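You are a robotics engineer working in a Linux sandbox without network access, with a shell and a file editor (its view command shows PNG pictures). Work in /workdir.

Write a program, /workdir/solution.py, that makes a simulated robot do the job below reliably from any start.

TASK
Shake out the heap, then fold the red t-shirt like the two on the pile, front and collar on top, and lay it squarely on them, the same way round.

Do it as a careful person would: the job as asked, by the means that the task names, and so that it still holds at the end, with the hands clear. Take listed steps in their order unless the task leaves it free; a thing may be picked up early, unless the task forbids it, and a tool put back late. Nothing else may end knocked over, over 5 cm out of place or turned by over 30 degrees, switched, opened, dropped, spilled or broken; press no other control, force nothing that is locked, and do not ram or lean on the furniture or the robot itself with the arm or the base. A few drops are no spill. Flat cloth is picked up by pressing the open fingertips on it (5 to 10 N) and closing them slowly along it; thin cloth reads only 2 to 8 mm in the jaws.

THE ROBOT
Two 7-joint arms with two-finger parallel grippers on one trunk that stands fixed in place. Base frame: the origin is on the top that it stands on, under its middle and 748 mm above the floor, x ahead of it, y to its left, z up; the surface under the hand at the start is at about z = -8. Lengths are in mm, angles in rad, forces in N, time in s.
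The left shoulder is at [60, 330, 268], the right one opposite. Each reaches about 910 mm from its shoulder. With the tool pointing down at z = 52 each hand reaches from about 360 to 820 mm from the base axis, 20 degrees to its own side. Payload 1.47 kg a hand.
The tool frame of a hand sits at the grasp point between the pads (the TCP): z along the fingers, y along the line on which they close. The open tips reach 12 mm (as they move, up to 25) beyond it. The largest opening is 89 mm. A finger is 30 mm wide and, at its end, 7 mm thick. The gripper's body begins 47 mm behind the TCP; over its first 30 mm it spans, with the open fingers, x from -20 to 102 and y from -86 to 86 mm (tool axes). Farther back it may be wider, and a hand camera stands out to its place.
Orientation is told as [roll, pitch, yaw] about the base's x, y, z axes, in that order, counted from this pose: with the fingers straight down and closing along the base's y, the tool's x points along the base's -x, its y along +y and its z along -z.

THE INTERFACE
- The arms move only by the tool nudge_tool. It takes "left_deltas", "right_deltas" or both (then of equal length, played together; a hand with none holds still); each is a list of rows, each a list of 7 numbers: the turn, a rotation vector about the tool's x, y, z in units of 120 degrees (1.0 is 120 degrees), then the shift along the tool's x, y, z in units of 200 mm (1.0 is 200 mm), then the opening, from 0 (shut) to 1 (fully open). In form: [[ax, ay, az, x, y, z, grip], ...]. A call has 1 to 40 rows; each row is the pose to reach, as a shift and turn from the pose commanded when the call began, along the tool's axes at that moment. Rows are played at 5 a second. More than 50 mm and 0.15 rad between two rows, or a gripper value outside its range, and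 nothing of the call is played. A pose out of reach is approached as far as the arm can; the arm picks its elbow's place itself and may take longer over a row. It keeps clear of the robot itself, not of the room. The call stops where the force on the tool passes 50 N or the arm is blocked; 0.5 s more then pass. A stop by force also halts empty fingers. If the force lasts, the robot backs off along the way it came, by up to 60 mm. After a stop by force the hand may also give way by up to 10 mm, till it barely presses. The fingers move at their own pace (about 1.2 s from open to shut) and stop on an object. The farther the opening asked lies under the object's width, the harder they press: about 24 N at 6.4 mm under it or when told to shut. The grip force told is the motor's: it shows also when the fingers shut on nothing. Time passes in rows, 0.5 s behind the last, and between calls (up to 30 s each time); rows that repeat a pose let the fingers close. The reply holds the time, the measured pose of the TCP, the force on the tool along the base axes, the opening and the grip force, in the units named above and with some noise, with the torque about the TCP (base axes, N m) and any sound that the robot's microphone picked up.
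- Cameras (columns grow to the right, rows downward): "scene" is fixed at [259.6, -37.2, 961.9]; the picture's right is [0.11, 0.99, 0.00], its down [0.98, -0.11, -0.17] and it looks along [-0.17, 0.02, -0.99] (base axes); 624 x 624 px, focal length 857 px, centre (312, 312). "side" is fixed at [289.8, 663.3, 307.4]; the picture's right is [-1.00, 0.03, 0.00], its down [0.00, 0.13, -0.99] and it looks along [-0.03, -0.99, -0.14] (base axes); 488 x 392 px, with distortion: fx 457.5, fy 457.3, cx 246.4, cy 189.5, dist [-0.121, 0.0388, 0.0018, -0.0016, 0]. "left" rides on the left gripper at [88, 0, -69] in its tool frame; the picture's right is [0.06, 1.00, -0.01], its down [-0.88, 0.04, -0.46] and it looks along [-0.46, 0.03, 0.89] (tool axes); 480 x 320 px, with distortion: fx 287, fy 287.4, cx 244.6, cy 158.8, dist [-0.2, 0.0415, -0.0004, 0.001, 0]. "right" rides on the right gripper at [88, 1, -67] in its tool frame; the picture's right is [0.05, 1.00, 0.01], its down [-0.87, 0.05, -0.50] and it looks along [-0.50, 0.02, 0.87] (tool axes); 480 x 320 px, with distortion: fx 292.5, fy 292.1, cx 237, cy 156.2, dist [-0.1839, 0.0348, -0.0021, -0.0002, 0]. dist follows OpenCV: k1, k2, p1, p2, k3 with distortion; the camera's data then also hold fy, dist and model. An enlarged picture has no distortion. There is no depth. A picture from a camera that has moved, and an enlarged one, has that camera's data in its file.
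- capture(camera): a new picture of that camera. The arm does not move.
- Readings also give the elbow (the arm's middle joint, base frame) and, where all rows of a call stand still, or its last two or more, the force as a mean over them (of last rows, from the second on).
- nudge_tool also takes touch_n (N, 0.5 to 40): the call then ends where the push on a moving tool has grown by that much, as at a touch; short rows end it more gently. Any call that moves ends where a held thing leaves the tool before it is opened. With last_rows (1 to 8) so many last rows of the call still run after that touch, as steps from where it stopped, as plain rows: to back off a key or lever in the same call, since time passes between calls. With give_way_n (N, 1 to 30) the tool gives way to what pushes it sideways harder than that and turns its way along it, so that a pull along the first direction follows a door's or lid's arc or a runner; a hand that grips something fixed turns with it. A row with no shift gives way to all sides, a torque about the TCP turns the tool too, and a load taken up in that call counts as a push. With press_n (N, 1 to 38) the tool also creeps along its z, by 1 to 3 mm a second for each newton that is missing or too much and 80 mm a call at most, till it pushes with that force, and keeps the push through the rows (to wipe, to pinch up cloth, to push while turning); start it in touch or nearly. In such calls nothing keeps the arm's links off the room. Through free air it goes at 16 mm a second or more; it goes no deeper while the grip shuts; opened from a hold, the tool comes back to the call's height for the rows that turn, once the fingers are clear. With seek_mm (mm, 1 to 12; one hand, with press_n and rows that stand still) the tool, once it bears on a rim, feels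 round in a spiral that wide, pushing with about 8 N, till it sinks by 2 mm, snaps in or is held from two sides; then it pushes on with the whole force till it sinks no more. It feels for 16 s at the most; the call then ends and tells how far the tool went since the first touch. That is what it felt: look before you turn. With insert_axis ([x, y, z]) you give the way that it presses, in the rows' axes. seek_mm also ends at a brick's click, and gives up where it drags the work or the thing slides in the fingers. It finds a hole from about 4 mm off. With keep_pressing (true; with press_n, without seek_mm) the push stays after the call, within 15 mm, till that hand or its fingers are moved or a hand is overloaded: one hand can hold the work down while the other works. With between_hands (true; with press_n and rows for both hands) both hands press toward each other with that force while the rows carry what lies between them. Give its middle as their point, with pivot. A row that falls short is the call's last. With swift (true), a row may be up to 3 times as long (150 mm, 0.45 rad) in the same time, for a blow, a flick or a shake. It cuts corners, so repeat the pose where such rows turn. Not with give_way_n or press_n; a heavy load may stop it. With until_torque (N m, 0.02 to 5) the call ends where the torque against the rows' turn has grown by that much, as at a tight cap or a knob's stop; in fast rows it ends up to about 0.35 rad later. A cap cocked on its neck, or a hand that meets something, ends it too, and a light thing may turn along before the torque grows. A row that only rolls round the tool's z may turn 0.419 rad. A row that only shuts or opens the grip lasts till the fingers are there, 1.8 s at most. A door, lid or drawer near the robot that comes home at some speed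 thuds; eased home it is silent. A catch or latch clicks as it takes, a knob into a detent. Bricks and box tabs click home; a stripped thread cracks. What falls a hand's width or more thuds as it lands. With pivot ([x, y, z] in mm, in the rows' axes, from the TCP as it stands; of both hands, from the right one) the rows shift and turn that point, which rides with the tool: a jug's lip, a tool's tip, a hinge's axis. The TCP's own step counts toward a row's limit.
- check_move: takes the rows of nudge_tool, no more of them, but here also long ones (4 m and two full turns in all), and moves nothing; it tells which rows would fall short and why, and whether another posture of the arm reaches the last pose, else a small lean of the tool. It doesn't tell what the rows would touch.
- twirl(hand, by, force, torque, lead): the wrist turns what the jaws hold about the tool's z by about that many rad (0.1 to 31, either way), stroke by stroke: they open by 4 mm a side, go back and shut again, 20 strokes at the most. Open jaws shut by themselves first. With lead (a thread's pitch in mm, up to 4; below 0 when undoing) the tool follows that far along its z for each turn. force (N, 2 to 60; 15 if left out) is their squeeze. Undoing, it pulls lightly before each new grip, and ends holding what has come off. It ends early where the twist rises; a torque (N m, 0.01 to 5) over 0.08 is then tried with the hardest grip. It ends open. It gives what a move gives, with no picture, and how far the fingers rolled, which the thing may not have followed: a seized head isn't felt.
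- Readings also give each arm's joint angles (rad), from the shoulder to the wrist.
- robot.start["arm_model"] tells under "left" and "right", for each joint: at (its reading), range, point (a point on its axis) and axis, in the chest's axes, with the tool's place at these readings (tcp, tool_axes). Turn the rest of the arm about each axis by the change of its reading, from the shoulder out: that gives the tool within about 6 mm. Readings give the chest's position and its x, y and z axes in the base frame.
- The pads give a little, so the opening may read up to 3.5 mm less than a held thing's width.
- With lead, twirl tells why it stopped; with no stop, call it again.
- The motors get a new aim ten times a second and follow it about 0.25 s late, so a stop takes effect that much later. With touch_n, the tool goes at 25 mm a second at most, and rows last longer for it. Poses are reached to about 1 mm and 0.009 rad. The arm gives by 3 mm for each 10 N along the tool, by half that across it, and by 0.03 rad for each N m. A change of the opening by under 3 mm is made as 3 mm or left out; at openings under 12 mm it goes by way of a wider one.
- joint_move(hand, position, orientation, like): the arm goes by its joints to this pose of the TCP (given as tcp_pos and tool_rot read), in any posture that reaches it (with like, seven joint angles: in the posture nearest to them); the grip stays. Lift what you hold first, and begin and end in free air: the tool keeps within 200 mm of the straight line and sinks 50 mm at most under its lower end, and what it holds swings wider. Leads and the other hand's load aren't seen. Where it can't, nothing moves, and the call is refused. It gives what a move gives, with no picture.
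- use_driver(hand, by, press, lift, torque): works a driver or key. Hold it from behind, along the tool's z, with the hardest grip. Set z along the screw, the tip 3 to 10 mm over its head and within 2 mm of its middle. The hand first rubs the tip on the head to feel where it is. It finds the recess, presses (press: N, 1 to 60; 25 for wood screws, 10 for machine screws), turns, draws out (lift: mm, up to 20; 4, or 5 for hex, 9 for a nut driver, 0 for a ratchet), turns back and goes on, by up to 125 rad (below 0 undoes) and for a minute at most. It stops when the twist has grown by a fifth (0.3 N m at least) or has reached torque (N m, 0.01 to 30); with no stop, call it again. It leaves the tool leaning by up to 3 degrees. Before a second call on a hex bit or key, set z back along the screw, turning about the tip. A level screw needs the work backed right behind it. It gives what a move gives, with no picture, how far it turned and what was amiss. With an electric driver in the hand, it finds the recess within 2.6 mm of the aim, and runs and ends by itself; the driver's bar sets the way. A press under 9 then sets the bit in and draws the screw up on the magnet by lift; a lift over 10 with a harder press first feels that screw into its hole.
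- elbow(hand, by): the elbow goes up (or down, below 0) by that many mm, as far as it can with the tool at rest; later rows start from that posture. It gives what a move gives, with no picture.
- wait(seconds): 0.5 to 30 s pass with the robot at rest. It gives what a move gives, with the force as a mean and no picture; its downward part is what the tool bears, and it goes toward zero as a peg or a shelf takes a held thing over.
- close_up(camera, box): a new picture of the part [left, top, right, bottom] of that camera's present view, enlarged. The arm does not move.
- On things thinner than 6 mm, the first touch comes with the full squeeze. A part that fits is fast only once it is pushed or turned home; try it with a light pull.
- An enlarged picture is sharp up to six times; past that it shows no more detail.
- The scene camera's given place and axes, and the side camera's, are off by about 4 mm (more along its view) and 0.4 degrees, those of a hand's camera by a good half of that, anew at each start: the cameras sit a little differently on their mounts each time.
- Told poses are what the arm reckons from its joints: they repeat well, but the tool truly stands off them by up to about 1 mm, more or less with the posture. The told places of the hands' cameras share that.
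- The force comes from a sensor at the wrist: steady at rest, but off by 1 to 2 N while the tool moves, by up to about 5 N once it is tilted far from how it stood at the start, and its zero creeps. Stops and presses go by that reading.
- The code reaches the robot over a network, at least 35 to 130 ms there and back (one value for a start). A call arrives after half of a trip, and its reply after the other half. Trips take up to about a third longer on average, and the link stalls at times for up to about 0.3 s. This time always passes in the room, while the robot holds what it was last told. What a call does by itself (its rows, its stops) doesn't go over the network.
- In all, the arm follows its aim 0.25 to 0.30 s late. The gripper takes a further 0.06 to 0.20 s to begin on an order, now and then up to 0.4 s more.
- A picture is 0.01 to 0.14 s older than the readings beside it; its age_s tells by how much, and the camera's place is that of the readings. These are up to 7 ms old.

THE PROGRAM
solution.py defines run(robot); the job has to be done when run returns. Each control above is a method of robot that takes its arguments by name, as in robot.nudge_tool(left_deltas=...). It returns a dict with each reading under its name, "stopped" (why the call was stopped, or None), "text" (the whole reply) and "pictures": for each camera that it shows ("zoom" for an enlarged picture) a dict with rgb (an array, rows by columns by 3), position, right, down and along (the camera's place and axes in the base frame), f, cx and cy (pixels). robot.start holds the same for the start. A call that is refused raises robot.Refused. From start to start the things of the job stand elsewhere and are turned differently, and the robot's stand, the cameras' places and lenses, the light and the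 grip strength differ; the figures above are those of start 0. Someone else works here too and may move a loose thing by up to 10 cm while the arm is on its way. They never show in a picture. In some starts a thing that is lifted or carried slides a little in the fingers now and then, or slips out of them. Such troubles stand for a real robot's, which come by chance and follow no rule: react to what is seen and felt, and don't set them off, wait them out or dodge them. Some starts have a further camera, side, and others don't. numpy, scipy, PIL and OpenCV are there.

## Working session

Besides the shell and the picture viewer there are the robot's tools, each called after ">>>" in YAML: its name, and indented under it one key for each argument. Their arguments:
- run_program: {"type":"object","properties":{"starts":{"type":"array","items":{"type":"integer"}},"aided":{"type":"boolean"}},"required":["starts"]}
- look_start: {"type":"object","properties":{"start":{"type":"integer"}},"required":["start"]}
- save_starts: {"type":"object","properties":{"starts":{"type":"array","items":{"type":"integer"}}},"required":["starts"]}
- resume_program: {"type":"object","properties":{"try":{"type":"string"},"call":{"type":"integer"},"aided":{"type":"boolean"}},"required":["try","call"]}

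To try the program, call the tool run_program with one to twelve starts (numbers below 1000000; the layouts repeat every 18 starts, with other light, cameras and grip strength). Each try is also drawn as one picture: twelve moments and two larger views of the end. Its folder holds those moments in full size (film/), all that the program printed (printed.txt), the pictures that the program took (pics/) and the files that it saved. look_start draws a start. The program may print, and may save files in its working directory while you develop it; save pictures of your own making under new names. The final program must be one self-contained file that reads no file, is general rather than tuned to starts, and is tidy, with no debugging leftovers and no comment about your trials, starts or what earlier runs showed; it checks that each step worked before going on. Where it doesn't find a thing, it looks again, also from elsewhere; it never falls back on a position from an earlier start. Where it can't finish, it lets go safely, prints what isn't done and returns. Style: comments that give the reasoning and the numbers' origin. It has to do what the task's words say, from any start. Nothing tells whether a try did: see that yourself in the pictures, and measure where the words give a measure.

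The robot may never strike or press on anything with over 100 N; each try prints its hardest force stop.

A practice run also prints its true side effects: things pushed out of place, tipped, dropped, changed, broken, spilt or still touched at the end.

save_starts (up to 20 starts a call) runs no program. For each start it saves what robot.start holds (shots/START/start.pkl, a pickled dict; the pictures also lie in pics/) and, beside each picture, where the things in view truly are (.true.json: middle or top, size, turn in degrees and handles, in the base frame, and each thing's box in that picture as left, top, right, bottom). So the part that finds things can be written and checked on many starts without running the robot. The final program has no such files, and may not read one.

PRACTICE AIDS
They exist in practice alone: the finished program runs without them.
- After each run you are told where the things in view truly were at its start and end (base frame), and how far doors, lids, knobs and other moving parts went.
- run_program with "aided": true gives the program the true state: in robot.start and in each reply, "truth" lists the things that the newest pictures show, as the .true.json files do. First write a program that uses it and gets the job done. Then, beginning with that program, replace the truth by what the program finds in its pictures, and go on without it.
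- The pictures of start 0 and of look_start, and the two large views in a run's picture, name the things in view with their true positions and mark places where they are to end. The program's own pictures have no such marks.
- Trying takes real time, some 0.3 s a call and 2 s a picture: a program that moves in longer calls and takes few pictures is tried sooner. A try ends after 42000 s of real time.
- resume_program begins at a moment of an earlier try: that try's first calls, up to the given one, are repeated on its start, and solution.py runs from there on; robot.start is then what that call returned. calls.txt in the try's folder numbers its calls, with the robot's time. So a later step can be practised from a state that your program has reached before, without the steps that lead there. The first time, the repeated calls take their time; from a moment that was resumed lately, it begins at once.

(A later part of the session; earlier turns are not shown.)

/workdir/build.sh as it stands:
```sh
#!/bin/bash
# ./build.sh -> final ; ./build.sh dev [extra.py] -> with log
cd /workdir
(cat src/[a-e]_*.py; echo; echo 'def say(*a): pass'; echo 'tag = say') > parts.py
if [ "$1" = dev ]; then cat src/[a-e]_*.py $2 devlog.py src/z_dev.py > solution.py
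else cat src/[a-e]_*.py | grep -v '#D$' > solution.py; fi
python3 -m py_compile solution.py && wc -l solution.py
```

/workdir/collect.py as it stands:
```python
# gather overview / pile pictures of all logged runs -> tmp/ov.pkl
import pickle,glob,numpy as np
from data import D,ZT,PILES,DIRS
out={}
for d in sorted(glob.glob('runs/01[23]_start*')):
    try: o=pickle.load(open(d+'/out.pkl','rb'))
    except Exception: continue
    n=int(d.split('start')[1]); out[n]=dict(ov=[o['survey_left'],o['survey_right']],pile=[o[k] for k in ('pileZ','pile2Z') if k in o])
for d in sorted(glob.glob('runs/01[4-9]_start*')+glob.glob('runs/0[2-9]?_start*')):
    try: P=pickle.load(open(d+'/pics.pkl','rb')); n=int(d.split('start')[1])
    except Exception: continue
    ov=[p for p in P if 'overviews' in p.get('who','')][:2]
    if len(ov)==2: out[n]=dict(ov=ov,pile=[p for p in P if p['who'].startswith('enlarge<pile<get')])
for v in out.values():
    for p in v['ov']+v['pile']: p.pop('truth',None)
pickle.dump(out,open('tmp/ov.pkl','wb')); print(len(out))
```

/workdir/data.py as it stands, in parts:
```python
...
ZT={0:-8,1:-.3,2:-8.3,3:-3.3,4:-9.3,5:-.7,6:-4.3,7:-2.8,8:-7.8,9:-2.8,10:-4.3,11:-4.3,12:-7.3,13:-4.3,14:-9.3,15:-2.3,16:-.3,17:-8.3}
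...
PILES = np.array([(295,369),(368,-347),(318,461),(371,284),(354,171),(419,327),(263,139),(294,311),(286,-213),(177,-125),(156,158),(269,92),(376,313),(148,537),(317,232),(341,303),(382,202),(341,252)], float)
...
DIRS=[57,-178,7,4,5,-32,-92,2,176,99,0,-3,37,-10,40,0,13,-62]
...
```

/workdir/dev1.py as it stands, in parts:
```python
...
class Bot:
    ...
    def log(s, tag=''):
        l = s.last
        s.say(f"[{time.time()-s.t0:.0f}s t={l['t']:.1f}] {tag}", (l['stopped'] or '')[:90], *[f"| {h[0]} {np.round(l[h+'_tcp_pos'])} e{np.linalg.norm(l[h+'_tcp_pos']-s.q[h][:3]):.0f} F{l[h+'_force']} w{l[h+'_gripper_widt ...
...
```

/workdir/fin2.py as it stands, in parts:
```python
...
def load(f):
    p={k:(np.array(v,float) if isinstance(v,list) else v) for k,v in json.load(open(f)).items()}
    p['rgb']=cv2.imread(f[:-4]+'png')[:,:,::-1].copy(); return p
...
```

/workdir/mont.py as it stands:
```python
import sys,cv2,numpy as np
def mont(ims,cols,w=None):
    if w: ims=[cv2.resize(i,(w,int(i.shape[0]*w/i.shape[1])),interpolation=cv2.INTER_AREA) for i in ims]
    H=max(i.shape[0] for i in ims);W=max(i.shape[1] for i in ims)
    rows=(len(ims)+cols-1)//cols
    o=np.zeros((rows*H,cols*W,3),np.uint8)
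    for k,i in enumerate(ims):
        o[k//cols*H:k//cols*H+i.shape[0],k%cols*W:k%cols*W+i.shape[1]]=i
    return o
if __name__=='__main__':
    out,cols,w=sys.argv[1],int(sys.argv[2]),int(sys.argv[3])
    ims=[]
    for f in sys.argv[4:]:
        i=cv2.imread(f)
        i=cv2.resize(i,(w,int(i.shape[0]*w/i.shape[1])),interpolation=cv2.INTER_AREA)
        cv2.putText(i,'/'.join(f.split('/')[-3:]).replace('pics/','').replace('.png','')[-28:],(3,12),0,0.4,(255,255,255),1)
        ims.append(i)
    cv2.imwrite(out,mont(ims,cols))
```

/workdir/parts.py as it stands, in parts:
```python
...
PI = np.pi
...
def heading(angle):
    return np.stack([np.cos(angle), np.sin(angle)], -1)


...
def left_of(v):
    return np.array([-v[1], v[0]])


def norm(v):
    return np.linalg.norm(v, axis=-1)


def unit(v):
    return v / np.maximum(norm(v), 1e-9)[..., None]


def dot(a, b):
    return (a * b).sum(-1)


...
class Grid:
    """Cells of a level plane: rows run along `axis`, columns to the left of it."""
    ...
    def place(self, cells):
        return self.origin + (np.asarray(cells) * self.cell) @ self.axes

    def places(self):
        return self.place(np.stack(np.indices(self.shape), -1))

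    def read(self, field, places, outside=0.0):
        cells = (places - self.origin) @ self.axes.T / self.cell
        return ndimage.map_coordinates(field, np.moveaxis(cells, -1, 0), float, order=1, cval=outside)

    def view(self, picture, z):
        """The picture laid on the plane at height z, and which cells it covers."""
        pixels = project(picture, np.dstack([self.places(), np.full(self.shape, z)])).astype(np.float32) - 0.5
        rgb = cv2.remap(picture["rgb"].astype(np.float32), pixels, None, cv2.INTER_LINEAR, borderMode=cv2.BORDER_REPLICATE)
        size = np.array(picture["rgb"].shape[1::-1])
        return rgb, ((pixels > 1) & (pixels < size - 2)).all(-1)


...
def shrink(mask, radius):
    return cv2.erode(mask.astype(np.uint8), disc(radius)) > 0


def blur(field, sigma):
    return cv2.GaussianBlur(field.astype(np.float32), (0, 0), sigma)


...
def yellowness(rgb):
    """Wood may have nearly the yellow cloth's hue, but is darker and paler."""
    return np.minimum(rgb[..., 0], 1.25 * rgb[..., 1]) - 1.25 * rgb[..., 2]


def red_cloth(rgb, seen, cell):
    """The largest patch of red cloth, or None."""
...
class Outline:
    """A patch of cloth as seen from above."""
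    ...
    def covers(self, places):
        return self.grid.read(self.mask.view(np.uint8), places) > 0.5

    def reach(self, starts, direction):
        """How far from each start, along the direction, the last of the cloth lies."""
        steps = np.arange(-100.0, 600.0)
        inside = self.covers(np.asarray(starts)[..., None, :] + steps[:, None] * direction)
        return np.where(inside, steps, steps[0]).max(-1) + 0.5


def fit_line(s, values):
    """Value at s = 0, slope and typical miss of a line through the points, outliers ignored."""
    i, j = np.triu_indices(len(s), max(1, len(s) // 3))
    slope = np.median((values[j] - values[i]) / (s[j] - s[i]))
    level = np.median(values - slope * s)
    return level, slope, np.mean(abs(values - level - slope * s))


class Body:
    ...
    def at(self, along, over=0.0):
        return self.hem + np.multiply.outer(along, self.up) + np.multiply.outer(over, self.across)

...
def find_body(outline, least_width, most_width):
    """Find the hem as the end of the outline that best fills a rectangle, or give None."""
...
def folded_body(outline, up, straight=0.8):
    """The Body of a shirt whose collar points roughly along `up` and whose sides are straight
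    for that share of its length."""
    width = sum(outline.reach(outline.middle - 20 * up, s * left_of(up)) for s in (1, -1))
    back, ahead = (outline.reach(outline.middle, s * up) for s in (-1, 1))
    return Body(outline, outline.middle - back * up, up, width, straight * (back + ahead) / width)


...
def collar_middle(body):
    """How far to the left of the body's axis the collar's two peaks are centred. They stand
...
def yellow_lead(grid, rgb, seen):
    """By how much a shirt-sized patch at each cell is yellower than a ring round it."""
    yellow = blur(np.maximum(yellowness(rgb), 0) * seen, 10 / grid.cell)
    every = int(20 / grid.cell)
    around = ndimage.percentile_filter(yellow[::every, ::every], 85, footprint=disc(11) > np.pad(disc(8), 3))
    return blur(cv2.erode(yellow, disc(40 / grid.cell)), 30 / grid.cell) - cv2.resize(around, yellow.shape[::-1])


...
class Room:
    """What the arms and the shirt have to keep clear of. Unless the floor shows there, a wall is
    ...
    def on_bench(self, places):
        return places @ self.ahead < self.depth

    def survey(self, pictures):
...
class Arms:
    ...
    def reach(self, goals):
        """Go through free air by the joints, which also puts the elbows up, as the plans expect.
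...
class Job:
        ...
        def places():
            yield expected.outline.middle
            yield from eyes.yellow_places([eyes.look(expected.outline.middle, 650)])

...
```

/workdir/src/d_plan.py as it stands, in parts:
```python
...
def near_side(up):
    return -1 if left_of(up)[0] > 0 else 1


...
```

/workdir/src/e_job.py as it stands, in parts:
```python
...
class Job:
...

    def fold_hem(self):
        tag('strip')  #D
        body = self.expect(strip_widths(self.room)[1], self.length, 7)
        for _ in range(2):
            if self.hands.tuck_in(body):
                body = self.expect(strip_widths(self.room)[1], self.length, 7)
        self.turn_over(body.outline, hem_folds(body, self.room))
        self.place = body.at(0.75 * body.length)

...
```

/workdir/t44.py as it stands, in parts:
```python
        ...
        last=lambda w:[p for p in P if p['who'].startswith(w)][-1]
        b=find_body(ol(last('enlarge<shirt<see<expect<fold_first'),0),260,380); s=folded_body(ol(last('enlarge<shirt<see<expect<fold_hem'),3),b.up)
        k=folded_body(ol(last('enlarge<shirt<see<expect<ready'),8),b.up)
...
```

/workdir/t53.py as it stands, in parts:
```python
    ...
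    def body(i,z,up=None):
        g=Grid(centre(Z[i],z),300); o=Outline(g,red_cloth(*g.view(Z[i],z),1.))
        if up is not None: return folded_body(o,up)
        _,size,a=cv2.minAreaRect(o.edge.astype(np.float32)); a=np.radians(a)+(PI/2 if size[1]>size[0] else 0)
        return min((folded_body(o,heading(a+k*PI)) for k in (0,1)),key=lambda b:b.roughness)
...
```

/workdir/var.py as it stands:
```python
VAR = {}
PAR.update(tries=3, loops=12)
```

View /workdir/tmp/a.png

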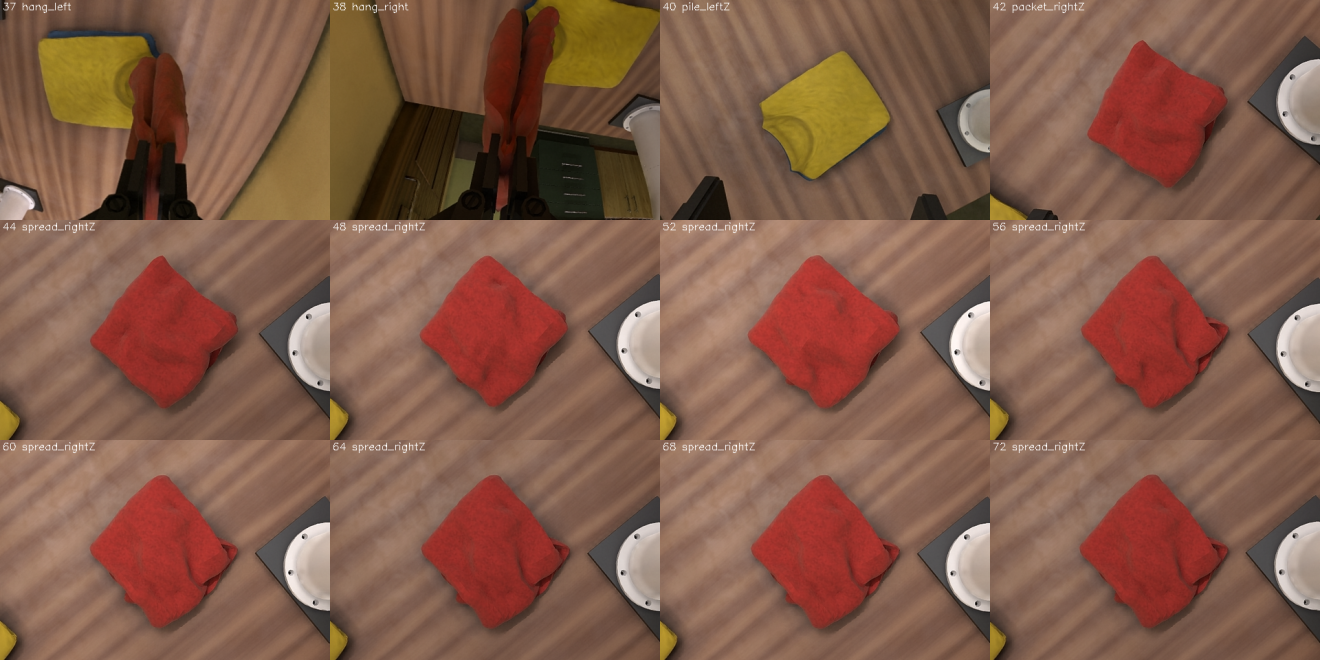

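```bash
cd /workdir && grep -l "has been moved" runs/0[2-4]*/printed.txt | while read f; do echo $f $(grep -c "shirt has been moved" $f) $(grep -c "pile has been moved" $f); done; grep -c "under a finger" runs/0[3-4]*/printed.txt | grep -v ":0"; python3 fin.py '040_*' 300 4 final; ls runs/040_start728; cat runs/040_start728/printed.txt runs/040_start720/printed.txt runs/040_start749/printed.txt
```

```text
runs/037_start639/printed.txt 4 0
runs/040_start724/printed.txt 0 1
runs/040_start724/printed.txt:5
calls.txt
film
film.png
log.txt
pics
pics.pkl
printed.txt
solution.py
Trying again: the shirt slipped out of the fingers.
Trying again: the arms cannot do that where the shirt lies.
edges [17. -6.  5.  3.] size 184 [ 9. 11.] collar -36.0 turn 2.0 over 4 rough 5.3 True
The red shirt lies folded on the pile.
Setback: an arm fell short.
edges [-7. 15.  4. -4.] size 171 [0. 9.] collar 8.0 turn -0.0 over 5 rough 6.5 True
The red shirt lies folded on the pile.
Trying again: the arms cannot do that where the shirt lies.
edges [  1.   6.   9. -11.] size 171 [-3.  5.] collar 14.0 turn 2.0 over 4 rough 7.4 True
The red shirt lies folded on the pile.
```

View /workdir/tmp/a.png

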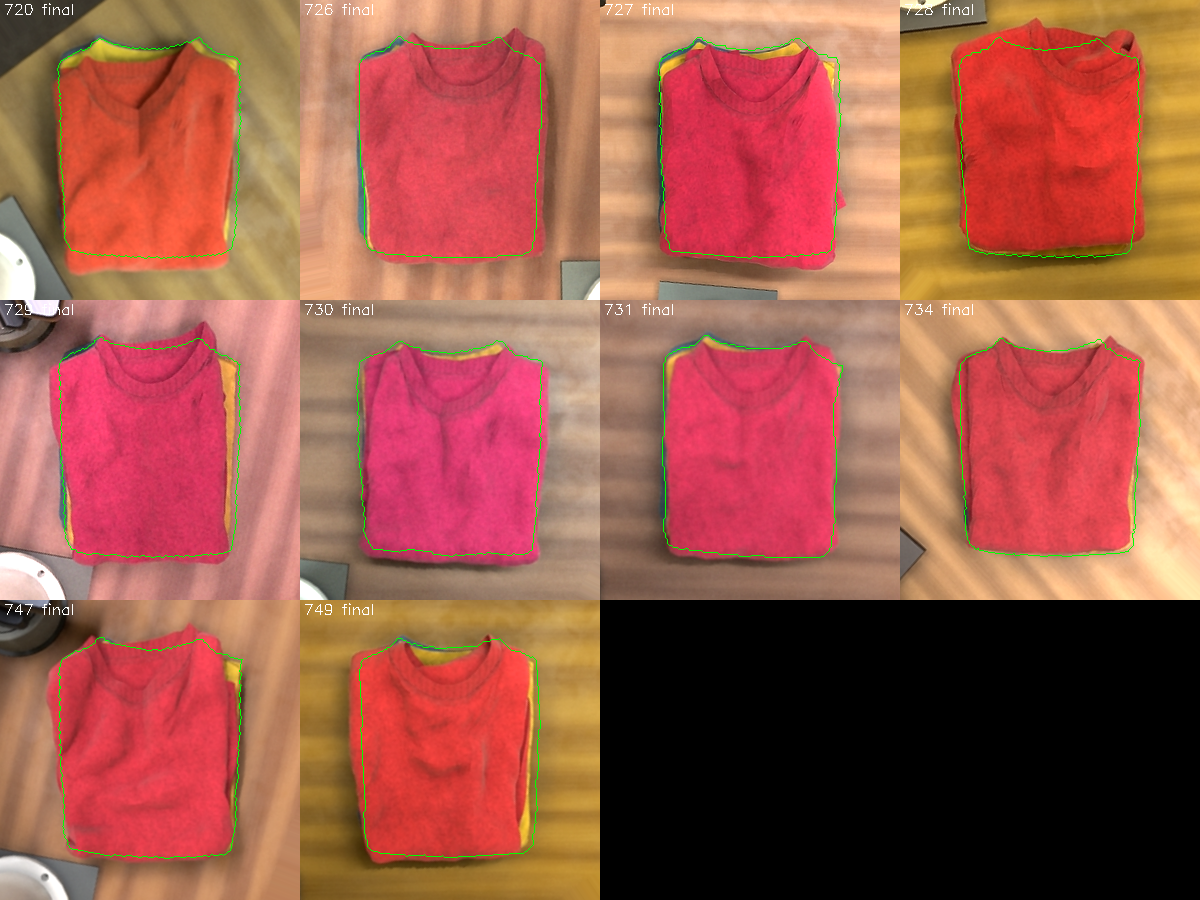

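```bash
cd /workdir && grep "^body\|^expect\|^tuck\|collar error\|sides\|^folding" runs/040_start728/log.txt | cut -c1-260 | tail -22; cat > t60.py <<'E'
import pickle,cv2,numpy as np,sys
from mont import mont
P=pickle.load(open('runs/'+sys.argv[1]+'/pics.pkl','rb'))
idx=[i for i,p in enumerate(P) if p['who'].startswith('enlarge<shirt')]
ims=[]
for i in idx[-int(sys.argv[2]):]:
    im=np.ascontiguousarray(P[i]['rgb'][:,:,::-1]); cv2.putText(im,f"{i} {P[i]['tag']}",(3,14),0,.5,(255,255,255),1); ims.append(im)
cv2.imwrite('tmp/a.png',mont(ims,4,330))
E
python3 t60.py 040_start728 12
```

```text
body None False False
body None False False
body None False False
body (array([389.72, 313.97]), array([-0.18, -0.98]), np.float64(304.22222222222223), np.float64(418.5), np.float64(7.010554019966667), np.float64(-38.0), array([330.5, 355.5, 374.5, 399.5, 399.5, 399.5, 409.5, 407.5, 400.5, 393.5, 384.5, 367.5, 357.5])) False
body (array([156.96, 235.94]), array([ 0.87, -0.49]), np.float64(307.02222222222224), np.float64(432.5), np.float64(6.649734270362135), np.float64(-6.0), array([337.5, 388.5, 398.5, 414.5, 430.5, 425.5, 421.5, 424.5, 416.5, 405.5, 392.5, 376.5, -99.5])) True F
folding cost 2782.0174154134434 0
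body (array([157.42, 236.6 ]), array([ 0.87, -0.5 ]), np.float64(306.625641025641), np.float64(432.5), np.float64(6.450288642968963), np.float64(-4.0), array([332.5, 388.5, 398.5, 413.5, 427.5, 425.5, 420.5, 424.5, 415.5, 405.5, 391.5, 376.5, -99.5])) True Fal
folding cost 2673.4588877945775 0
body (array([159.07, 104.35]), array([ 1.  , -0.09]), np.float64(318.3181818181818), np.float64(417.5), np.float64(2.6844202099850487), np.float64(-27.0), array([342.5, 382.5, 399.5, 411.5, 416.5, 414.5, 411.5, 408.5, 406.5, 398.5, 388.5, 380.5, 293.5])) True 
folding cost 227.0965609790798 0
expect 319.80000000000007 435.0 got [159.95 103.83] [ 1.   -0.08] 319.6666666666667 416.5 3.179658860760477 40.26829268292684
expect 246.23333333333338 435.0 got [162.09 147.09] [ 0.99 -0.15] 246.76666666666668 419.5 8.184313657171973 26.833333333333314
expect 172.66666666666669 435.0 got [159.1  114.63] [ 0.98 -0.18] 171.6875 422.5 9.104626448955747 10.55709458743098
tuck 170.0 -1 93.5 86.14285714285715
tuck 170.0 -1 93.5 86.14285714285715
expect 170.95454545454547 218.5 got [369.56  72.2 ] [ 0.98 -0.18] 178.57142857142856 208.5 4.95417673805477 5.5
expect 170.95454545454547 218.5 got [299.29  99.84] [ 0.9  -0.45] 176.69642857142856 220.5 4.948126671934511 6.416666666666671
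   sides [np.float64(-2.0), np.float64(-2.0)]
collar error -2
```

View /workdir/tmp/a.png

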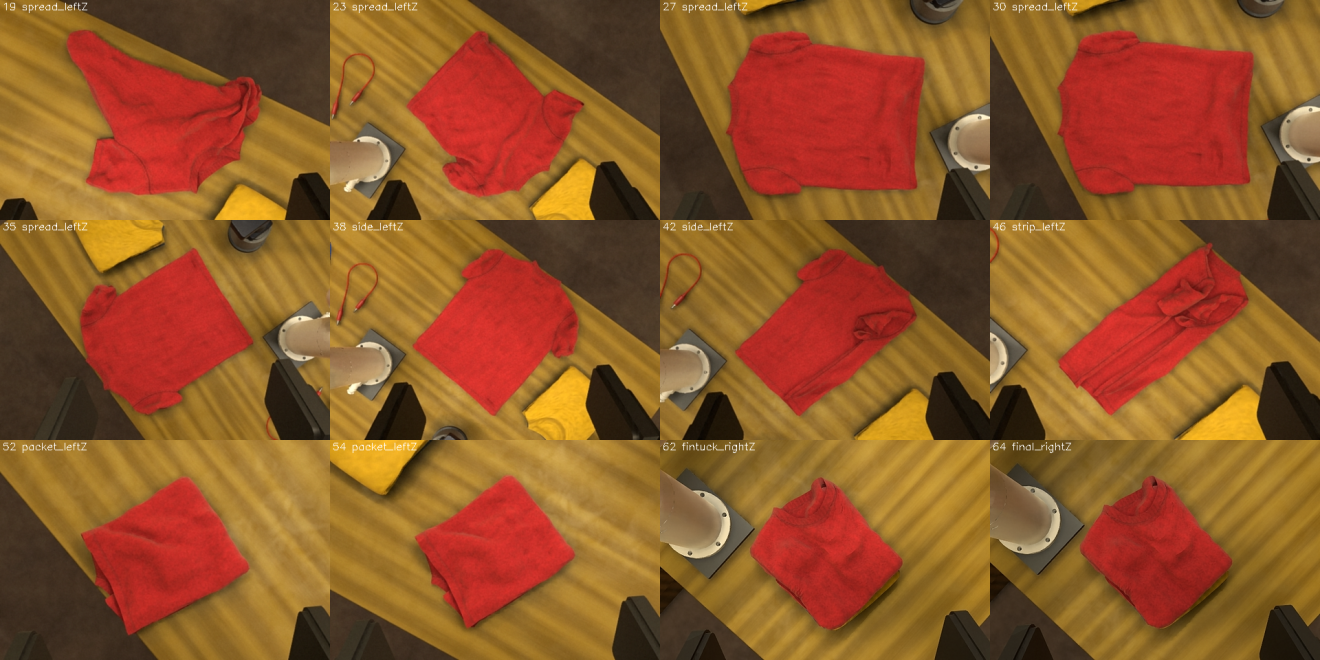

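```bash
cd /workdir && ./build.sh dev var.py >/dev/null; cat t53.py | head -30; cat fin.py
```

```text
# lengths by stage, from pics/
from fin2 import *; from data import ZT; import pickle,os
from multiprocessing import Pool
def f(d):
  try:
    n=int(d.split('start')[1].split('_')[0]); lev=ZT[n%18]; top=lev+34; F=sorted(glob.glob(d+'/pics/*_zoom.json')); Z=[load(x) for x in F]
    Y=[i for i,p in enumerate(Z) if np.median(redness(p['rgb'][130:190,210:270].astype(float)))<0.05]
    j=Y[-1]; pile=find_pile(Z[j],top-8,centre(Z[j],top))
    on=[i for i in range(j+1,len(Z)) if norm(centre(Z[i],top)-pile.outline.middle)<45]
    def body(i,z,up=None):
        g=Grid(centre(Z[i],z),300); o=Outline(g,red_cloth(*g.view(Z[i],z),1.))
        if up is not None: return folded_body(o,up)
        _,size,a=cv2.minAreaRect(o.edge.astype(np.float32)); a=np.radians(a)+(PI/2 if size[1]>size[0] else 0)
        return min((folded_body(o,heading(a+k*PI)) for k in (0,1)),key=lambda b:b.roughness)
    s=j
    while s in Y: s-=1
    strip=body(s,lev+7); pk=body(on[0]-1,lev+12,strip.up)
    k=max(i for i in on if i+1<len(Z) and 320/Z[i+1]['f']*(Z[i+1]['position'][2]-top)<215)
    ways=np.array([pile.up,-pile.up]).T; e=lambda b:((b.outline.edge@ways).max(0)-(pile.outline.edge@ways).max(0)).round().astype(int)
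    a,b=body(on[0],top+10,pile.up),body(k,top+10,pile.up)
    return dict(n=n,L=n%18,pile=round(pile.length),psz=round(pile.size()[1]),strip=round(strip.length),pk=round(pk.length),pksz=round(pk.size()[1]),first=round(a.size()[1]),flen=round(a.length),e0=e(a),e1=e(b),turn=round(np.degrees(wrap(angle_of(pile.up)-angle_of(-pk.up)))))
  except Exception as x: return None
if __name__=='__main__':
    R=[r for r in Pool(2).map(f,sorted(sum((glob.glob(f'runs/{g}') for g in sys.argv[1].split(',')),[]))) if r]
    print(*R[0].keys(),'gain')
    for r in sorted(R,key=lambda r:r['first']-r['psz']): print(*r.values(),r['first']-r['pksz'])
    for k in ('pile','psz','strip','pk','pksz','first','flen'): print(k,np.mean([r[k] for r in R]).round(1),np.std([r[k] for r in R]).round(1),end='; ')
# fin.py RUNGLOBS [w] [cols] [tags]: packet/final views turned collar-up, with the pile's outline
import sys,pickle,glob,cv2,numpy as np
from parts import *; from mont import mont
w=int(sys.argv[2]) if len(sys.argv)>2 else 320; cols=int(sys.argv[3]) if len(sys.argv)>3 else 4
tags=(sys.argv[4] if len(sys.argv)>4 else 'final').split(',')
ims=[]
for d in sorted(sum((glob.glob(f'runs/{g}') for g in sys.argv[1].split(',')),[]),key=lambda d:(d[:8],int(d.split('start')[1].split('_')[0]))):
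    P=pickle.load(open(d+'/pics.pkl','rb')); L=[l for l in open(d+'/log.txt') if l.startswith('room')]
    if not L: continue
    t=L[0].replace('[',' ').replace(']',' ').split(); lev=float(t[1]); mid=np.array([float(t[4]),float(t[5])]); top=float(t[9])
    pp=[p for p in P if p['who'].startswith('enlarge<pile') and not p['tag'].startswith('finb')][-1]
    ray=pp['along']+(240-pp['cx'])/pp['f']*pp['right']+(160-pp['cy'])/pp['f']*pp['down']; mid=(pp['position']+ray*(top-pp['position'][2])/ray[2])[:2]; pile=find_pile(pp,top-8,mid)
    for tg in tags:
        Q=[p for p in P if p['who'].startswith('enlarge<shirt') and p['tag'].startswith(tg)]
        pass
    for tg,p in [(tg,p) for p in P for tg in tags if p['who'].startswith('enlarge<shirt') and p['tag'].startswith(tg)]:
        if tg.startswith('fin'): g=Grid(pile.outline.middle,150,300/(w-1),-pile.up); z=top+10
        else:
            z=lev+8; ray=p['along']+(240-p['cx'])/p['f']*p['right']+(160-p['cy'])/p['f']*p['down']; c=(p['position']+ray*(z-p['position'][2])/ray[2])[:2]
            h=150 if tg=='packet' else 260
            up=[l for l in open(d+'/log.txt') if l.startswith('expect')][-1].replace('[',' ').replace(']',' ').split(); up=unit(np.array([float(up[6]),float(up[7])]))
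            g=Grid(c,h,2*h/(w-1),-up)
        im=g.view(p,z)[0]; im=np.ascontiguousarray(np.clip(im*min(2,235/np.percentile(im[w//3:2*w//3,w//3:2*w//3,0],90)),0,255).astype(np.uint8)[:,:,::-1]); im=cv2.resize(im,(w,w))
        if tg.startswith('fin'): cv2.polylines(im,[(((pile.outline.edge-g.origin)@g.axes.T/g.cell)[:,::-1]).round().astype(np.int32)],True,(0,255,0),1)
        cv2.putText(im,d.split('start')[1]+' '+tg,(3,14),0,.5,(255,255,255),1); ims.append(im)
cv2.imwrite('tmp/a.png',mont(ims,cols))
```

```bash
cd /workdir && cat > t61.py <<'E'
import sys,pickle,glob,cv2,numpy as np
from parts import *
from multiprocessing import Pool
def centre(p,z):
    ray=p['along']+(240-p['cx'])/p['f']*p['right']+(160-p['cy'])/p['f']*p['down']; return (p['position']+ray*(z-p['position'][2])/ray[2])[:2]
def peaks(body):
    overs = np.arange(-110.0, 111.0)
    top = np.maximum(body.top(overs), body.length - 45)
    peaked = ndimage.gaussian_filter1d(top, 3) - ndimage.gaussian_filter1d(top, 14, mode="nearest")
    middles, halves = np.arange(-45.0, 46.0), np.arange(34.0, 64.0)
    a,b=(np.interp(middles[:, None] + s * halves, overs, peaked) for s in (1, -1))
    k=np.unravel_index((a+b).argmax(),a.shape); return middles[k[0]],halves[k[1]],round(min(a[k],b[k]),1),round(max(a[k],b[k]),1)
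def neck(picture,z,body):
    grid = Grid(body.at(body.length), 130, axis=body.up)
    cloth = shrink(body.outline.covers(grid.places()), 3)
    light = np.log(grid.view(picture, z)[0].sum(-1) + 20) * cloth
    wide, narrow = (blur(light, sigma) / (blur(cloth, sigma) + 1e-6) * cloth for sigma in (3, 1.3))
    darkness = np.tanh((wide - narrow) / (3 * np.median(np.append(abs(wide - narrow)[cloth], 1))))
    arc = heading(np.linspace(PI - 1.1, PI + 1.1, 48))
    shapes = np.array(list(itertools.product(range(-31, 16, 2), range(-45, 46, 3), (44, 52, 60), (46, 54, 62))))
    s=grid.read(darkness, grid.place(130 + shapes[:, None, :2] + shapes[:, None, 2:] * arc)).mean(1)
    return round(s.max(),2),shapes[s.argmax(),1]
def f(d):
  try:
    P=pickle.load(open(d+'/pics.pkl','rb')); log=open(d+'/log.txt').read().split('\n')
    t=[l for l in log if l.startswith('room')][0].replace('[',' ').replace(']',' ').split(); lev=float(t[1]); top=float(t[9]); up=heading(np.radians(float(t[6]))); depth=float(t[2])
    def ol(p,z):
        g=Grid(centre(p,z),350); return Outline(g,red_cloth(*g.view(p,z),1.))
    p=[p for p in P if p['who'].startswith('enlarge<shirt<see<expect<fold_fi')][-1]
    b=find_body(ol(p,lev+4),260,390)
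    i=[i for i,p in enumerate(P) if p['who'].startswith('enlarge<shirt') and p['tag'].startswith('final')][-1]
    fb=folded_body(ol(P[i],top+10),up)
    return (d[-3:],int(d[-3:])%18,*peaks(b),round(b.length/b.width,2),'|',*peaks(fb),*neck(P[i+1],top+10,fb))
  except Exception as e: return None
R=[r for r in Pool(2).map(f,sorted(glob.glob('runs/03[01378]_*')+glob.glob('runs/04*'))) if r]
for r in sorted(R,key=lambda r:r[2]): print(*r)
E
OMP_NUM_THREADS=1 timeout 500 python3 t61.py | sed 's/\.0 / /g' | paste - - 
```

```text
676 10 -18 50 3.8 4.7 1.34 | -16 63 6.7 7.3 0.65 -12	499 13 -9 48 4.6 5.3 1.38 | -21 60 6.1 9.4 0.61 -12
749 11 -7 50 5.2 5.4 1.37 | 15 63 6.7 9.1 0.56 -9	679 13 -6 50 4.6 5.6 1.35 | 15 63 5.2 8 0.8 0
673 7 -5 45 4.7 5.1 1.38 | 16 63 4.6 6.5 0.65 -3	639 9 -4 46 5.2 5.2 1.37 | -7 51 6.5 6.7 0.79 -9
517 13 -2 50 5.4 5.4 1.34 | -21 63 4.2 8.8 0.52 -6	616 4 -2 47 3.3 4.6 1.36 | 30 51 5.6 5.6 0.74 30
675 9 -2 49 3.9 5.5 1.35 | -15 52 6.4 7.2 0.52 0	495 9 -1 39 3.8 3.9 1.41 | -16 53 5.4 7.9 0.78 -12
617 5 -1 46 4.7 5.6 1.38 | 1 48 5.7 6.1 0.45 -6	646 16 0 50 5.1 5.2 1.35 | -7 52 5.4 6.9 0.63 -3
695 11 0 52 5 5.2 1.33 | -16 56 5.9 9 0.46 -21	727 7 0 46 3.8 4.6 1.36 | -1 60 5.1 9.6 0.56 -6
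532 10 2 47 5.3 6.2 1.36 | -23 63 5.4 7.6 0.85 -9	612 0 2 50 4.9 5.4 1.36 | -7 53 5.7 6.4 0.56 -6
629 17 2 51 5.2 5.8 1.36 | 12 63 6.2 6.5 0.59 0	643 13 2 50 4.9 5 1.37 | 6 53 5.9 6.6 0.81 6
488 2 3 46 3.9 4.1 1.37 | -12 63 5.7 6.4 0.61 3	550 10 3 48 4.3 5.1 1.41 | -15 54 6.1 9.7 0.48 3
586 10 3 47 4.4 4.9 1.34 | -15 50 5.7 14.9 0.58 -9	492 6 4 48 4 5.3 1.36 | -8 53 5.9 5.9 0.86 -3
533 11 4 48 3.9 5.3 1.38 | -9 63 5.6 8.8 0.76 12	626 14 4 45 4.7 5.8 1.37 | -21 62 3.2 9.4 0.83 0
677 11 4 51 5 5.6 1.34 | 14 53 6.9 8.2 0.57 6	729 9 4 47 5.4 5.8 1.37 | -22 52 6.7 14.5 0.68 -18
728 8 5 46 4.5 5.9 1.36 | -36 46 4.4 8.3 0.66 -42	515 11 6 46 5.4 5.5 1.35 | -24 52 6.3 7.7 0.9 -27
513 9 6 48 4.1 6.1 1.35 | -17 62 5.7 8.3 0.52 -3	636 6 6 51 5.1 5.5 1.35 | 45 40 1 10.1 0.47 6
638 8 6 51 5.3 5.6 1.39 | 16 63 6.1 8.6 0.64 3	730 10 6 49 4.8 4.9 1.35 | 19 63 4.3 6.5 0.49 9
747 9 6 47 4.1 5.2 1.35 | -12 62 7.7 8.8 0.46 -6	497 11 7 51 4.9 5.6 1.34 | 4 63 7.3 13.7 0.53 -6
510 6 7 50 4.6 5.2 1.35 | -4 53 5.6 6.1 0.56 -12	531 9 7 39 3.5 5.2 1.35 | 1 51 5.7 7.7 0.69 3
569 11 7 48 5.6 5.7 1.36 | -32 60 4.6 8.3 0.54 -15	619 7 7 40 4.5 5 1.35 | -3 51 5.1 5.3 0.47 0
658 10 7 46 3.9 4.1 1.36 | 6 54 6.6 8.2 0.63 9	666 0 7 48 5.2 5.5 1.37 | -22 63 4.5 8.8 0.59 -6
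551 11 8 45 4.9 5.2 1.36 | -1 53 5.9 6.9 0.75 3	627 15 8 48 4.6 4.7 1.35 | -18 62 5.3 8.4 0.89 -6
681 15 8 48 5.6 5.6 1.36 | -13 63 4.6 7.4 0.59 3	726 6 8 47 5.4 5.4 1.37 | -26 63 6.5 7.1 0.77 -15
734 14 9 43 4.7 5.3 1.35 | -12 54 5.6 6.2 0.55 -6	486 0 10 48 4.3 5.9 1.37 | -40 45 1.4 10.8 0.61 3
487 1 10 48 4.7 4.8 1.37 | -12 63 5.6 8.5 0.83 6	535 13 10 48 3.3 5.6 1.38 | 1 50 5.3 5.6 0.53 18
620 8 10 36 4.4 4.9 1.37 | 16 52 6.1 6.8 0.73 21	624 12 10 47 5.5 5.6 1.36 | 11 60 4.7 9 0.77 6
640 10 10 50 3.2 4.4 1.39 | 13 63 5.8 6.2 0.67 0	614 2 11 48 4.7 5.2 1.34 | -8 44 5.6 6.6 0.54 -3
671 5 11 47 4.3 4.8 1.34 | -20 63 4.3 8.5 0.69 0	632 2 12 51 5 5.2 1.35 | -5 54 5.3 6 0.61 -3
678 12 12 49 4.9 5.2 1.37 | -24 63 4.9 5.9 0.52 0	720 0 12 45 3 3.2 1.32 | 8 51 4.9 6.3 0.53 12
680 14 13 47 3.7 4.7 1.36 | -16 63 3.9 8.6 0.72 3	731 11 13 47 3.4 5.2 1.31 | -12 63 5.3 9.3 0.65 3
528 6 15 40 3 5.5 1.36 | -9 51 5.1 6.3 0.54 0	568 10 16 52 3.5 4 1.35 | -9 51 5 11 0.41 6
613 1 16 49 4.8 5.4 1.33 | 13 63 5.8 7 0.5 3	634 4 18 38 3.9 4.6 1.38 | -24 57 5.1 9.2 0.48 -3
647 17 20 47 4.1 5.1 1.36 | -19 63 5.5 6.7 0.52 -3	633 3 21 50 4.8 4.8 1.37 | 18 63 1.9 9.6 0.6 9
667 1 31 49 4.6 5.5 1.37 | 12 51 6.7 7.1 0.89 18	
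```

```bash
cd /workdir && cat > t62.py <<'E'
exec(open('t61.py').read().split('def f(d)')[0])
def f(d):
  try:
    P=pickle.load(open(d+'/pics.pkl','rb')); log=open(d+'/log.txt').read().split('\n')
    t=[l for l in log if l.startswith('room')][0].replace('[',' ').replace(']',' ').split(); lev=float(t[1]); top=float(t[9]); up=heading(np.radians(float(t[6]))); pw=float(t[7])
    def ol(p,z):
        g=Grid(centre(p,z),350); return Outline(g,red_cloth(*g.view(p,z),1.))
    last=lambda w:[p for p in P if p['who'].startswith('enlarge<shirt<see<expect<'+w)][-1]
    b=find_body(ol(last('fold_fi'),lev+4),260,390); side=near_side(b.up)
    b2=folded_body(ol(last('fold_se'),lev+4),b.up,0.5)
    along = np.linspace(0.08, 0.85, 24) * b2.length
    level, slope, _ = fit_line(along, b2.outline.reach(b2.at(along), side * b2.across))
    v=copy.copy(b2); v.hem=b2.at(0,side*(level-(pw-13)/2)); v.up=unit(b2.up+side*(slope-4/330)*b2.across); v.across=left_of(v.up)
    b3=folded_body(ol(last('fold_hem'),lev+7),b.up)
    i=[i for i,p in enumerate(P) if p['who'].startswith('enlarge<shirt') and p['tag'].startswith('final')][-1]
    fb=folded_body(ol(P[i],top+10),up)
    c0=b.at(b.length,collar_middle(b))
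    return (d[-3:],int(d[-3:])%18,side,side*collar_middle(b),round(side*dot(c0-v.hem,v.across)),side*collar_middle(v),side*collar_middle(b3),-side*neck(P[i+1],top+10,fb)[1])
  except Exception as e: return None
R=[r for r in Pool(2).map(f,sorted(glob.glob('runs/03[01378]_*')+glob.glob('runs/04*'))) if r]
for r in sorted(R,key=lambda r:r[-1]): print(*r)
A=np.array([r[3:] for r in R],float); print(A.mean(0).round(1),A.std(0).round(1),np.corrcoef(A.T)[-1].round(2))
E
OMP_NUM_THREADS=1 timeout 500 python3 t62.py | sed 's/\.0 / /g' | paste - - -
```

```text
728 8 -1 -5 -30 -29 -28 -42	616 4 1 -2 -1 15 14 -30	515 11 -1 -6 -53 -16 -19 -27
620 8 1 10 -8 22 -12 -21	695 11 -1 -0 4 3 -9 -21	729 9 -1 -4 -59 -17 -19 -18
569 11 -1 -7 -19 -6 -18 -15	726 6 -1 -8 -56 -14 -19 -15	499 13 -1 9 3 3 -13 -12
510 6 -1 -7 2 2 -17 -12	676 10 -1 18 -53 -1 -13 -12	532 10 -1 -2 -25 -10 -16 -9
586 10 -1 -3 -27 -6 -14 -9	633 3 1 21 0 13 11 -9	749 11 -1 7 -19 -2 -15 -9
487 1 1 10 2 16 9 -6	497 11 -1 -7 4 10 -6 -6	517 13 -1 2 7 21 -13 -6
612 0 -1 -2 8 6 5 -6	627 15 -1 -8 -6 -5 -15 -6	643 13 1 2 -27 -9 -10 -6
666 0 -1 -7 2 -2 -17 -6	734 14 -1 -9 2 4 -16 -6	747 9 -1 -6 0 1 -15 -6
486 0 1 10 7 17 -16 -3	488 2 1 3 -3 4 -15 -3	492 6 -1 -4 0 1 -17 -3
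513 9 -1 -6 -5 -3 -12 -3	613 1 1 16 -4 15 -9 -3	634 4 -1 -18 -28 17 -22 -3
638 8 1 6 -2 3 3 -3	646 16 -1 -0 -2 -2 -16 -3	647 17 -1 -20 -1 -3 -17 -3
673 7 -1 5 11 26 23 -3	528 6 -1 -15 -4 3 -13 0	619 7 1 7 1 23 -21 0
626 14 -1 -4 4 5 -13 0	629 17 -1 -2 -1 1 -3 0	640 10 1 10 3 18 11 0
671 5 1 11 8 21 20 0	675 9 -1 2 2 1 -4 0	678 12 -1 -12 3 2 -14 0
679 13 1 -6 -50 -2 -17 0	531 9 -1 -7 0 9 -14 3	550 10 -1 -3 -31 8 5 3
551 11 -1 -8 1 -0 -12 3	614 2 1 11 7 17 15 3	632 2 1 12 8 17 -2 3
680 14 -1 -13 1 1 -16 3	681 15 -1 -8 4 4 -13 3	731 11 -1 -13 3 11 -15 3
568 10 -1 -16 -19 -6 -0 6	617 5 1 -1 3 15 15 6	624 12 -1 -10 -3 -3 -16 6
636 6 -1 -6 1 2 -13 6	677 11 -1 -4 8 9 -3 6	727 7 1 0 3 19 20 6
639 9 1 -4 -5 -4 -23 9	658 10 -1 -7 -68 12 13 9	730 10 -1 -6 -47 18 15 9
495 9 1 -1 -13 10 -20 12	533 11 -1 -4 6 8 -9 12	720 0 -1 -12 10 21 -10 12
535 13 -1 -10 1 18 -11 18	667 1 -1 -31 -134 -24 17 18	[ -2.5 -10.4   4.7  -7.6  -2.9] [ 9.3 24.7 11.5 12.6 10.6] [-0.25  0.05  0.34  0.27  1.  ]
```

```bash
cd /workdir
python3 collect.py; cat data.py; cat > t63.py <<'E'
import pickle,numpy as np
from parts import *; from data import PILES,ZT,DIRS
from multiprocessing import Pool
O=pickle.load(open('tmp/ov.pkl','rb'))
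def f(n):
    room=Room(); room.survey(O[n]['ov']); grid=room.grid; places=grid.places()
    shown=[grid.view(p,30) for p in O[n]['ov']]
    lead=np.max([yellow_lead(grid,rgb,seen&room.on_bench(places)) for rgb,seen in shown],0)
    near=norm(places-np.array(PILES[n%18][:2]))<60
    return n,round(lead[near].max(),1),room.ahead,room.depth
R=Pool(2).map(f,sorted(O)); pickle.dump({r[0]:r[1:] for r in R},open('tmp/rooms.pkl','wb'))
print([(r[0],float(r[1])) for r in sorted(R,key=lambda r:r[1])][:25],len(R))
E
OMP_NUM_THREADS=1 timeout 560 python3 t63.py | sed 's/\(\.[0-9]\)[0-9]*/\1/g'
```

```text
223
import pickle,glob
D={}
for d in glob.glob('/workdir/runs/01[23]_start*/out.pkl'):
    o=pickle.load(open(d,'rb')); D[o['n']]=o
D=dict(sorted(D.items()))
ZT={0:-8,1:-.3,2:-8.3,3:-3.3,4:-9.3,5:-.7,6:-4.3,7:-2.8,8:-7.8,9:-2.8,10:-4.3,11:-4.3,12:-7.3,13:-4.3,14:-9.3,15:-2.3,16:-.3,17:-8.3}
import numpy as np
PILES = np.array([(295,369),(368,-347),(318,461),(371,284),(354,171),(419,327),(263,139),(294,311),(286,-213),(177,-125),(156,158),(269,92),(376,313),(148,537),(317,232),(341,303),(382,202),(341,252)], float)
HEAPS = np.array([(292,-71),(157,69),(357,120),(327,-50),(355,-35),(367,34),(376,-197),(328,-42),(196,151),(286,184),(178,-176),(363,-182),(386,-13),(290,210),(337,6),(275,-99),(324,-171),(269,-62)], float)
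DIRS=[57,-178,7,4,5,-32,-92,2,176,99,0,-3,37,-10,40,0,13,-62]
OLD={n:pickle.load(open(f'/workdir/runs/006_start{n}/out.pkl','rb'))['pics'] for n in (1,4,6,8,9,10,13,15)}
[(13, -24.8), (409, -23.3), (748, -6.1), (391, -0.2), (427, 0.8), (481, 7.5), (314, 12.8), (315, 13.8), (10, 15.0), (334, 16.0), (64, 16.2), (535, 18.2), (619, 18.8), (463, 19.1), (373, 21.2), (44, 22.5), (330, 23.0), (316, 23.8), (360, 24.7), (643, 25.7), (38, 25.8), (102, 26.0), (679, 26.0), (612, 28.7), (361, 29.2)] 223
```

```bash
cd /workdir && cat > t64.py <<'E'
import pickle,numpy as np,sys
from parts import *; from data import PILES,ZT,DIRS
from multiprocessing import Pool
O=pickle.load(open('tmp/ov.pkl','rb')); RM=pickle.load(open('tmp/rooms.pkl','rb'))
def rim_lead(grid, rgb, seen):
    """By how much the edges to both sides of a shirt-sized patch are plainer than any within it."""
    steps = norm(ndimage.gaussian_filter(np.log(rgb + 8), (1, 0.7, 0), (0, 1, 0))) * seen
    span = int(60 / grid.cell)
    strongest = ndimage.maximum_filter1d(steps, span, 1)
    rim = ndimage.minimum_filter1d(blur(strongest,1), span, 0)
    inner = blur(ndimage.maximum_filter(steps,int(1.3*span)),2)
    sides = np.minimum(*(np.roll(rim, s * int(108 / grid.cell), 1) for s in (1, -1)))
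    yellow=blur(yellowness(rgb)*seen,20/grid.cell)
    return sides/(inner+0.004)*np.clip(yellow/yellow.max(),0,1)*shrink(seen,15)
def f(n):
    room=Room(); room.ahead,room.depth=RM[n][1:]; grid=room.grid; places=grid.places()
    shown=[grid.view(p,30) for p in O[n]['ov']]
    lead=np.max([rim_lead(grid,rgb,seen&room.on_bench(places)) for rgb,seen in shown],0)
    lead[places[...,0]<50]=0
    d=norm(places-np.array(PILES[n%18][:2]))
    return n,round(float(lead[d<70].max()),1),round(float(lead[d>150].max()),1),int(d[d<150][lead[d<150].argmax()])
if __name__=='__main__':
    N=[n for n in sorted(O,key=lambda n:RM[n][0]) if n%18!=13][:70]
    print(Pool(2).map(f,N))
E
OMP_NUM_THREADS=1 timeout 560 python3 t64.py
```

```text
[(748, 2.9, 5.1, 38), (314, 3.8, 3.8, 41), (315, 4.0, 3.4, 37), (10, 4.0, 3.1, 36), (334, 3.7, 3.5, 38), (64, 6.6, 3.5, 38), (619, 5.3, 4.7, 52), (44, 6.1, 3.5, 36), (330, 5.2, 1.6, 25), (316, 2.6, 4.2, 34), (360, 10.9, 5.3, 39), (38, 6.7, 3.4, 26), (102, 1.6, 2.5, 38), (612, 9.3, 3.6, 35), (361, 4.7, 0.6, 25), (478, 5.9, 2.5, 54), (357, 6.0, 4.2, 31), (617, 2.5, 3.0, 39), (77, 9.4, 4.5, 47), (343, 3.0, 0.6, 23), (41, 4.7, 1.1, 41), (101, 4.4, 6.0, 54), (399, 4.8, 1.5, 32), (639, 3.4, 2.7, 57), (346, 7.2, 6.0, 38), (4, 5.6, 4.3, 36), (80, 3.1, 1.9, 22), (73, 7.8, 0.5, 34), (376, 3.0, 2.4, 16), (369, 2.6, 2.1, 57), (345, 4.1, 1.9, 49), (614, 7.4, 2.8, 37), (313, 6.5, 4.2, 48), (19, 9.2, 1.2, 42), (26, 2.5, 4.3, 33), (237, 9.8, 3.7, 31), (22, 5.4, 4.8, 30), (667, 4.5, 1.4, 26), (53, 2.7, 2.4, 19), (336, 2.1, 5.4, 28), (586, 7.9, 2.6, 63), (354, 1.7, 4.7, 41), (568, 6.3, 4.2, 46), (496, 4.6, 3.0, 34), (37, 5.6, 1.8, 39), (510, 4.9, 1.6, 31), (633, 5.1, 3.5, 37), (29, 2.4, 5.6, 27), (15, 9.2, 3.1, 46), (492, 3.0, 1.4, 31), (677, 6.9, 4.5, 43), (308, 3.6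, 4.4, 26), (86, 3.8, 2.8, 27), (331, 2.9, 4.6, 52), (104, 2.9, 2.4, 28), (72, 1.9, 5.0, 35), (676, 5.9, 2.3, 42), (734, 4.3, 3.1, 29), (83, 3.0, 7.3, 40), (515, 2.9, 5.1, 63), (78, 7.7, 2.2, 35), (532, 4.4, 3.4, 26), (634, 7.0, 5.8, 20), (728, 3.4, 3.4, 50), (335, 3.8, 4.1, 63), (89, 2.2, 2.6, 36), (81, 3.0, 2.4, 52), (569, 4.3, 3.7, 43), (333, 4.7, 1.2, 25), (74, 4.7, 3.0, 28)]
```

```bash
cd /workdir && cat > t64.py <<'E'
import pickle,numpy as np,sys
from parts import *; from data import PILES,ZT,DIRS
from multiprocessing import Pool
O=pickle.load(open('tmp/ov.pkl','rb')); RM=pickle.load(open('tmp/rooms.pkl','rb'))
def framed(grid, rgb, seen):
    sides=[]; colour=np.log(rgb+8)
    for axis in (0,1):
        steps=ndimage.uniform_filter1d(np.tanh(norm(np.gradient(blur(colour,.7),axis=axis))/0.15)*seen,int(130/grid.cell),1-axis)
        inner=ndimage.maximum_filter1d(steps,int(110/grid.cell),axis)
        edges=ndimage.maximum_filter1d(steps,int(44/grid.cell),axis)
        sides+=[np.roll(edges,s*int(96/grid.cell),axis)-inner for s in (1,-1)]
    yellow=blur(yellowness(rgb)*seen,20/grid.cell)
    return np.sort(sides,0)[:2].mean(0)*(yellow>0.6*yellow.max())
def f(n):
    room=Room(); room.ahead,room.depth=RM[n][1:]; grid=room.grid; places=grid.places(); L=[]
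    for p in O[n]['ov']:
        for a in np.arange(6)*PI/12:
            g=Grid(p['position'][:2],600,4.,heading(a)); rgb,seen=g.view(p,30)
            L.append(g.read(framed(g,rgb,seen&room.on_bench(g.places())),places))
    lead=np.max(L,0)
    lead[places[...,0]<50]=0
    d=norm(places-np.array(PILES[n%18][:2]))
    return n,int(100*lead[d<70].max()),int(100*lead[d>150].max()),int(d[d<150][lead[d<150].argmax()])
if __name__=='__main__':
    N=[n for n in sorted(O,key=lambda n:RM[n][0]) if n%18!=13][:70]
    print(Pool(2).map(f,N))
E
time OMP_NUM_THREADS=1 timeout 560 python3 t64.py
```

```text
[(748, 37, 19, 34), (314, 45, 21, 25), (315, 60, 21, 36), (10, 53, 14, 14), (334, 47, 17, 34), (64, 49, 18, 17), (619, 49, 29, 13), (44, 59, 21, 26), (330, 62, 13, 15), (316, 39, 18, 22), (360, 50, 30, 29), (38, 45, 20, 24), (102, 42, 15, 26), (612, 59, 29, 21), (361, 47, 8, 26), (478, 54, 4, 22), (357, 47, 21, 25), (617, 48, 22, 25), (77, 51, 25, 21), (343, 37, 0, 20), (41, 56, 3, 21), (101, 46, 12, 30), (399, 49, 0, 20), (639, 54, 11, 19), (346, 44, 9, 24), (4, 50, 0, 21), (80, 39, 0, 20), (73, 55, 0, 11), (376, 53, 18, 26), (369, 51, 7, 20), (345, 48, 4, 29), (614, 51, 3, 24), (313, 51, 0, 13), (19, 47, 24, 21), (26, 41, 0, 38), (237, 52, 5, 27), (22, 48, 8, 30), (667, 45, 0, 23), (53, 59, 0, 12), (336, 47, 2, 25), (586, 50, 7, 28), (354, 45, 3, 23), (568, 58, 12, 14), (496, 50, 2, 22), (37, 46, 16, 23), (510, 61, 0, 11), (633, 53, 0, 27), (29, 54, 13, 24), (15, 48, 5, 27), (492, 50, 0, 22), (677, 56, 0, 28), (308, 53, 21, 28), (86, 62, 12, 29), (331, 47, 0, 26), (104, 53, 0, 36), (72, 54, 34, 27), (676, 58, 0, 11), (734, 50, 0, 27), (83, 53, 15, 25), (515, 50, 0, 24), (78, 68, 0, 11), (532, 51, 9, 14), (634, 56, 0, 28), (728, 51, 2, 27), (335, 53, 9, 33), (89, 53, 0, 24),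 (81, 50, 0, 27), (569, 50, 0, 27), (333, 61, 6, 9), (74, 58, 5, 24)]
real	0m11.243s
user	0m20.098s
sys	0m0.908s
```

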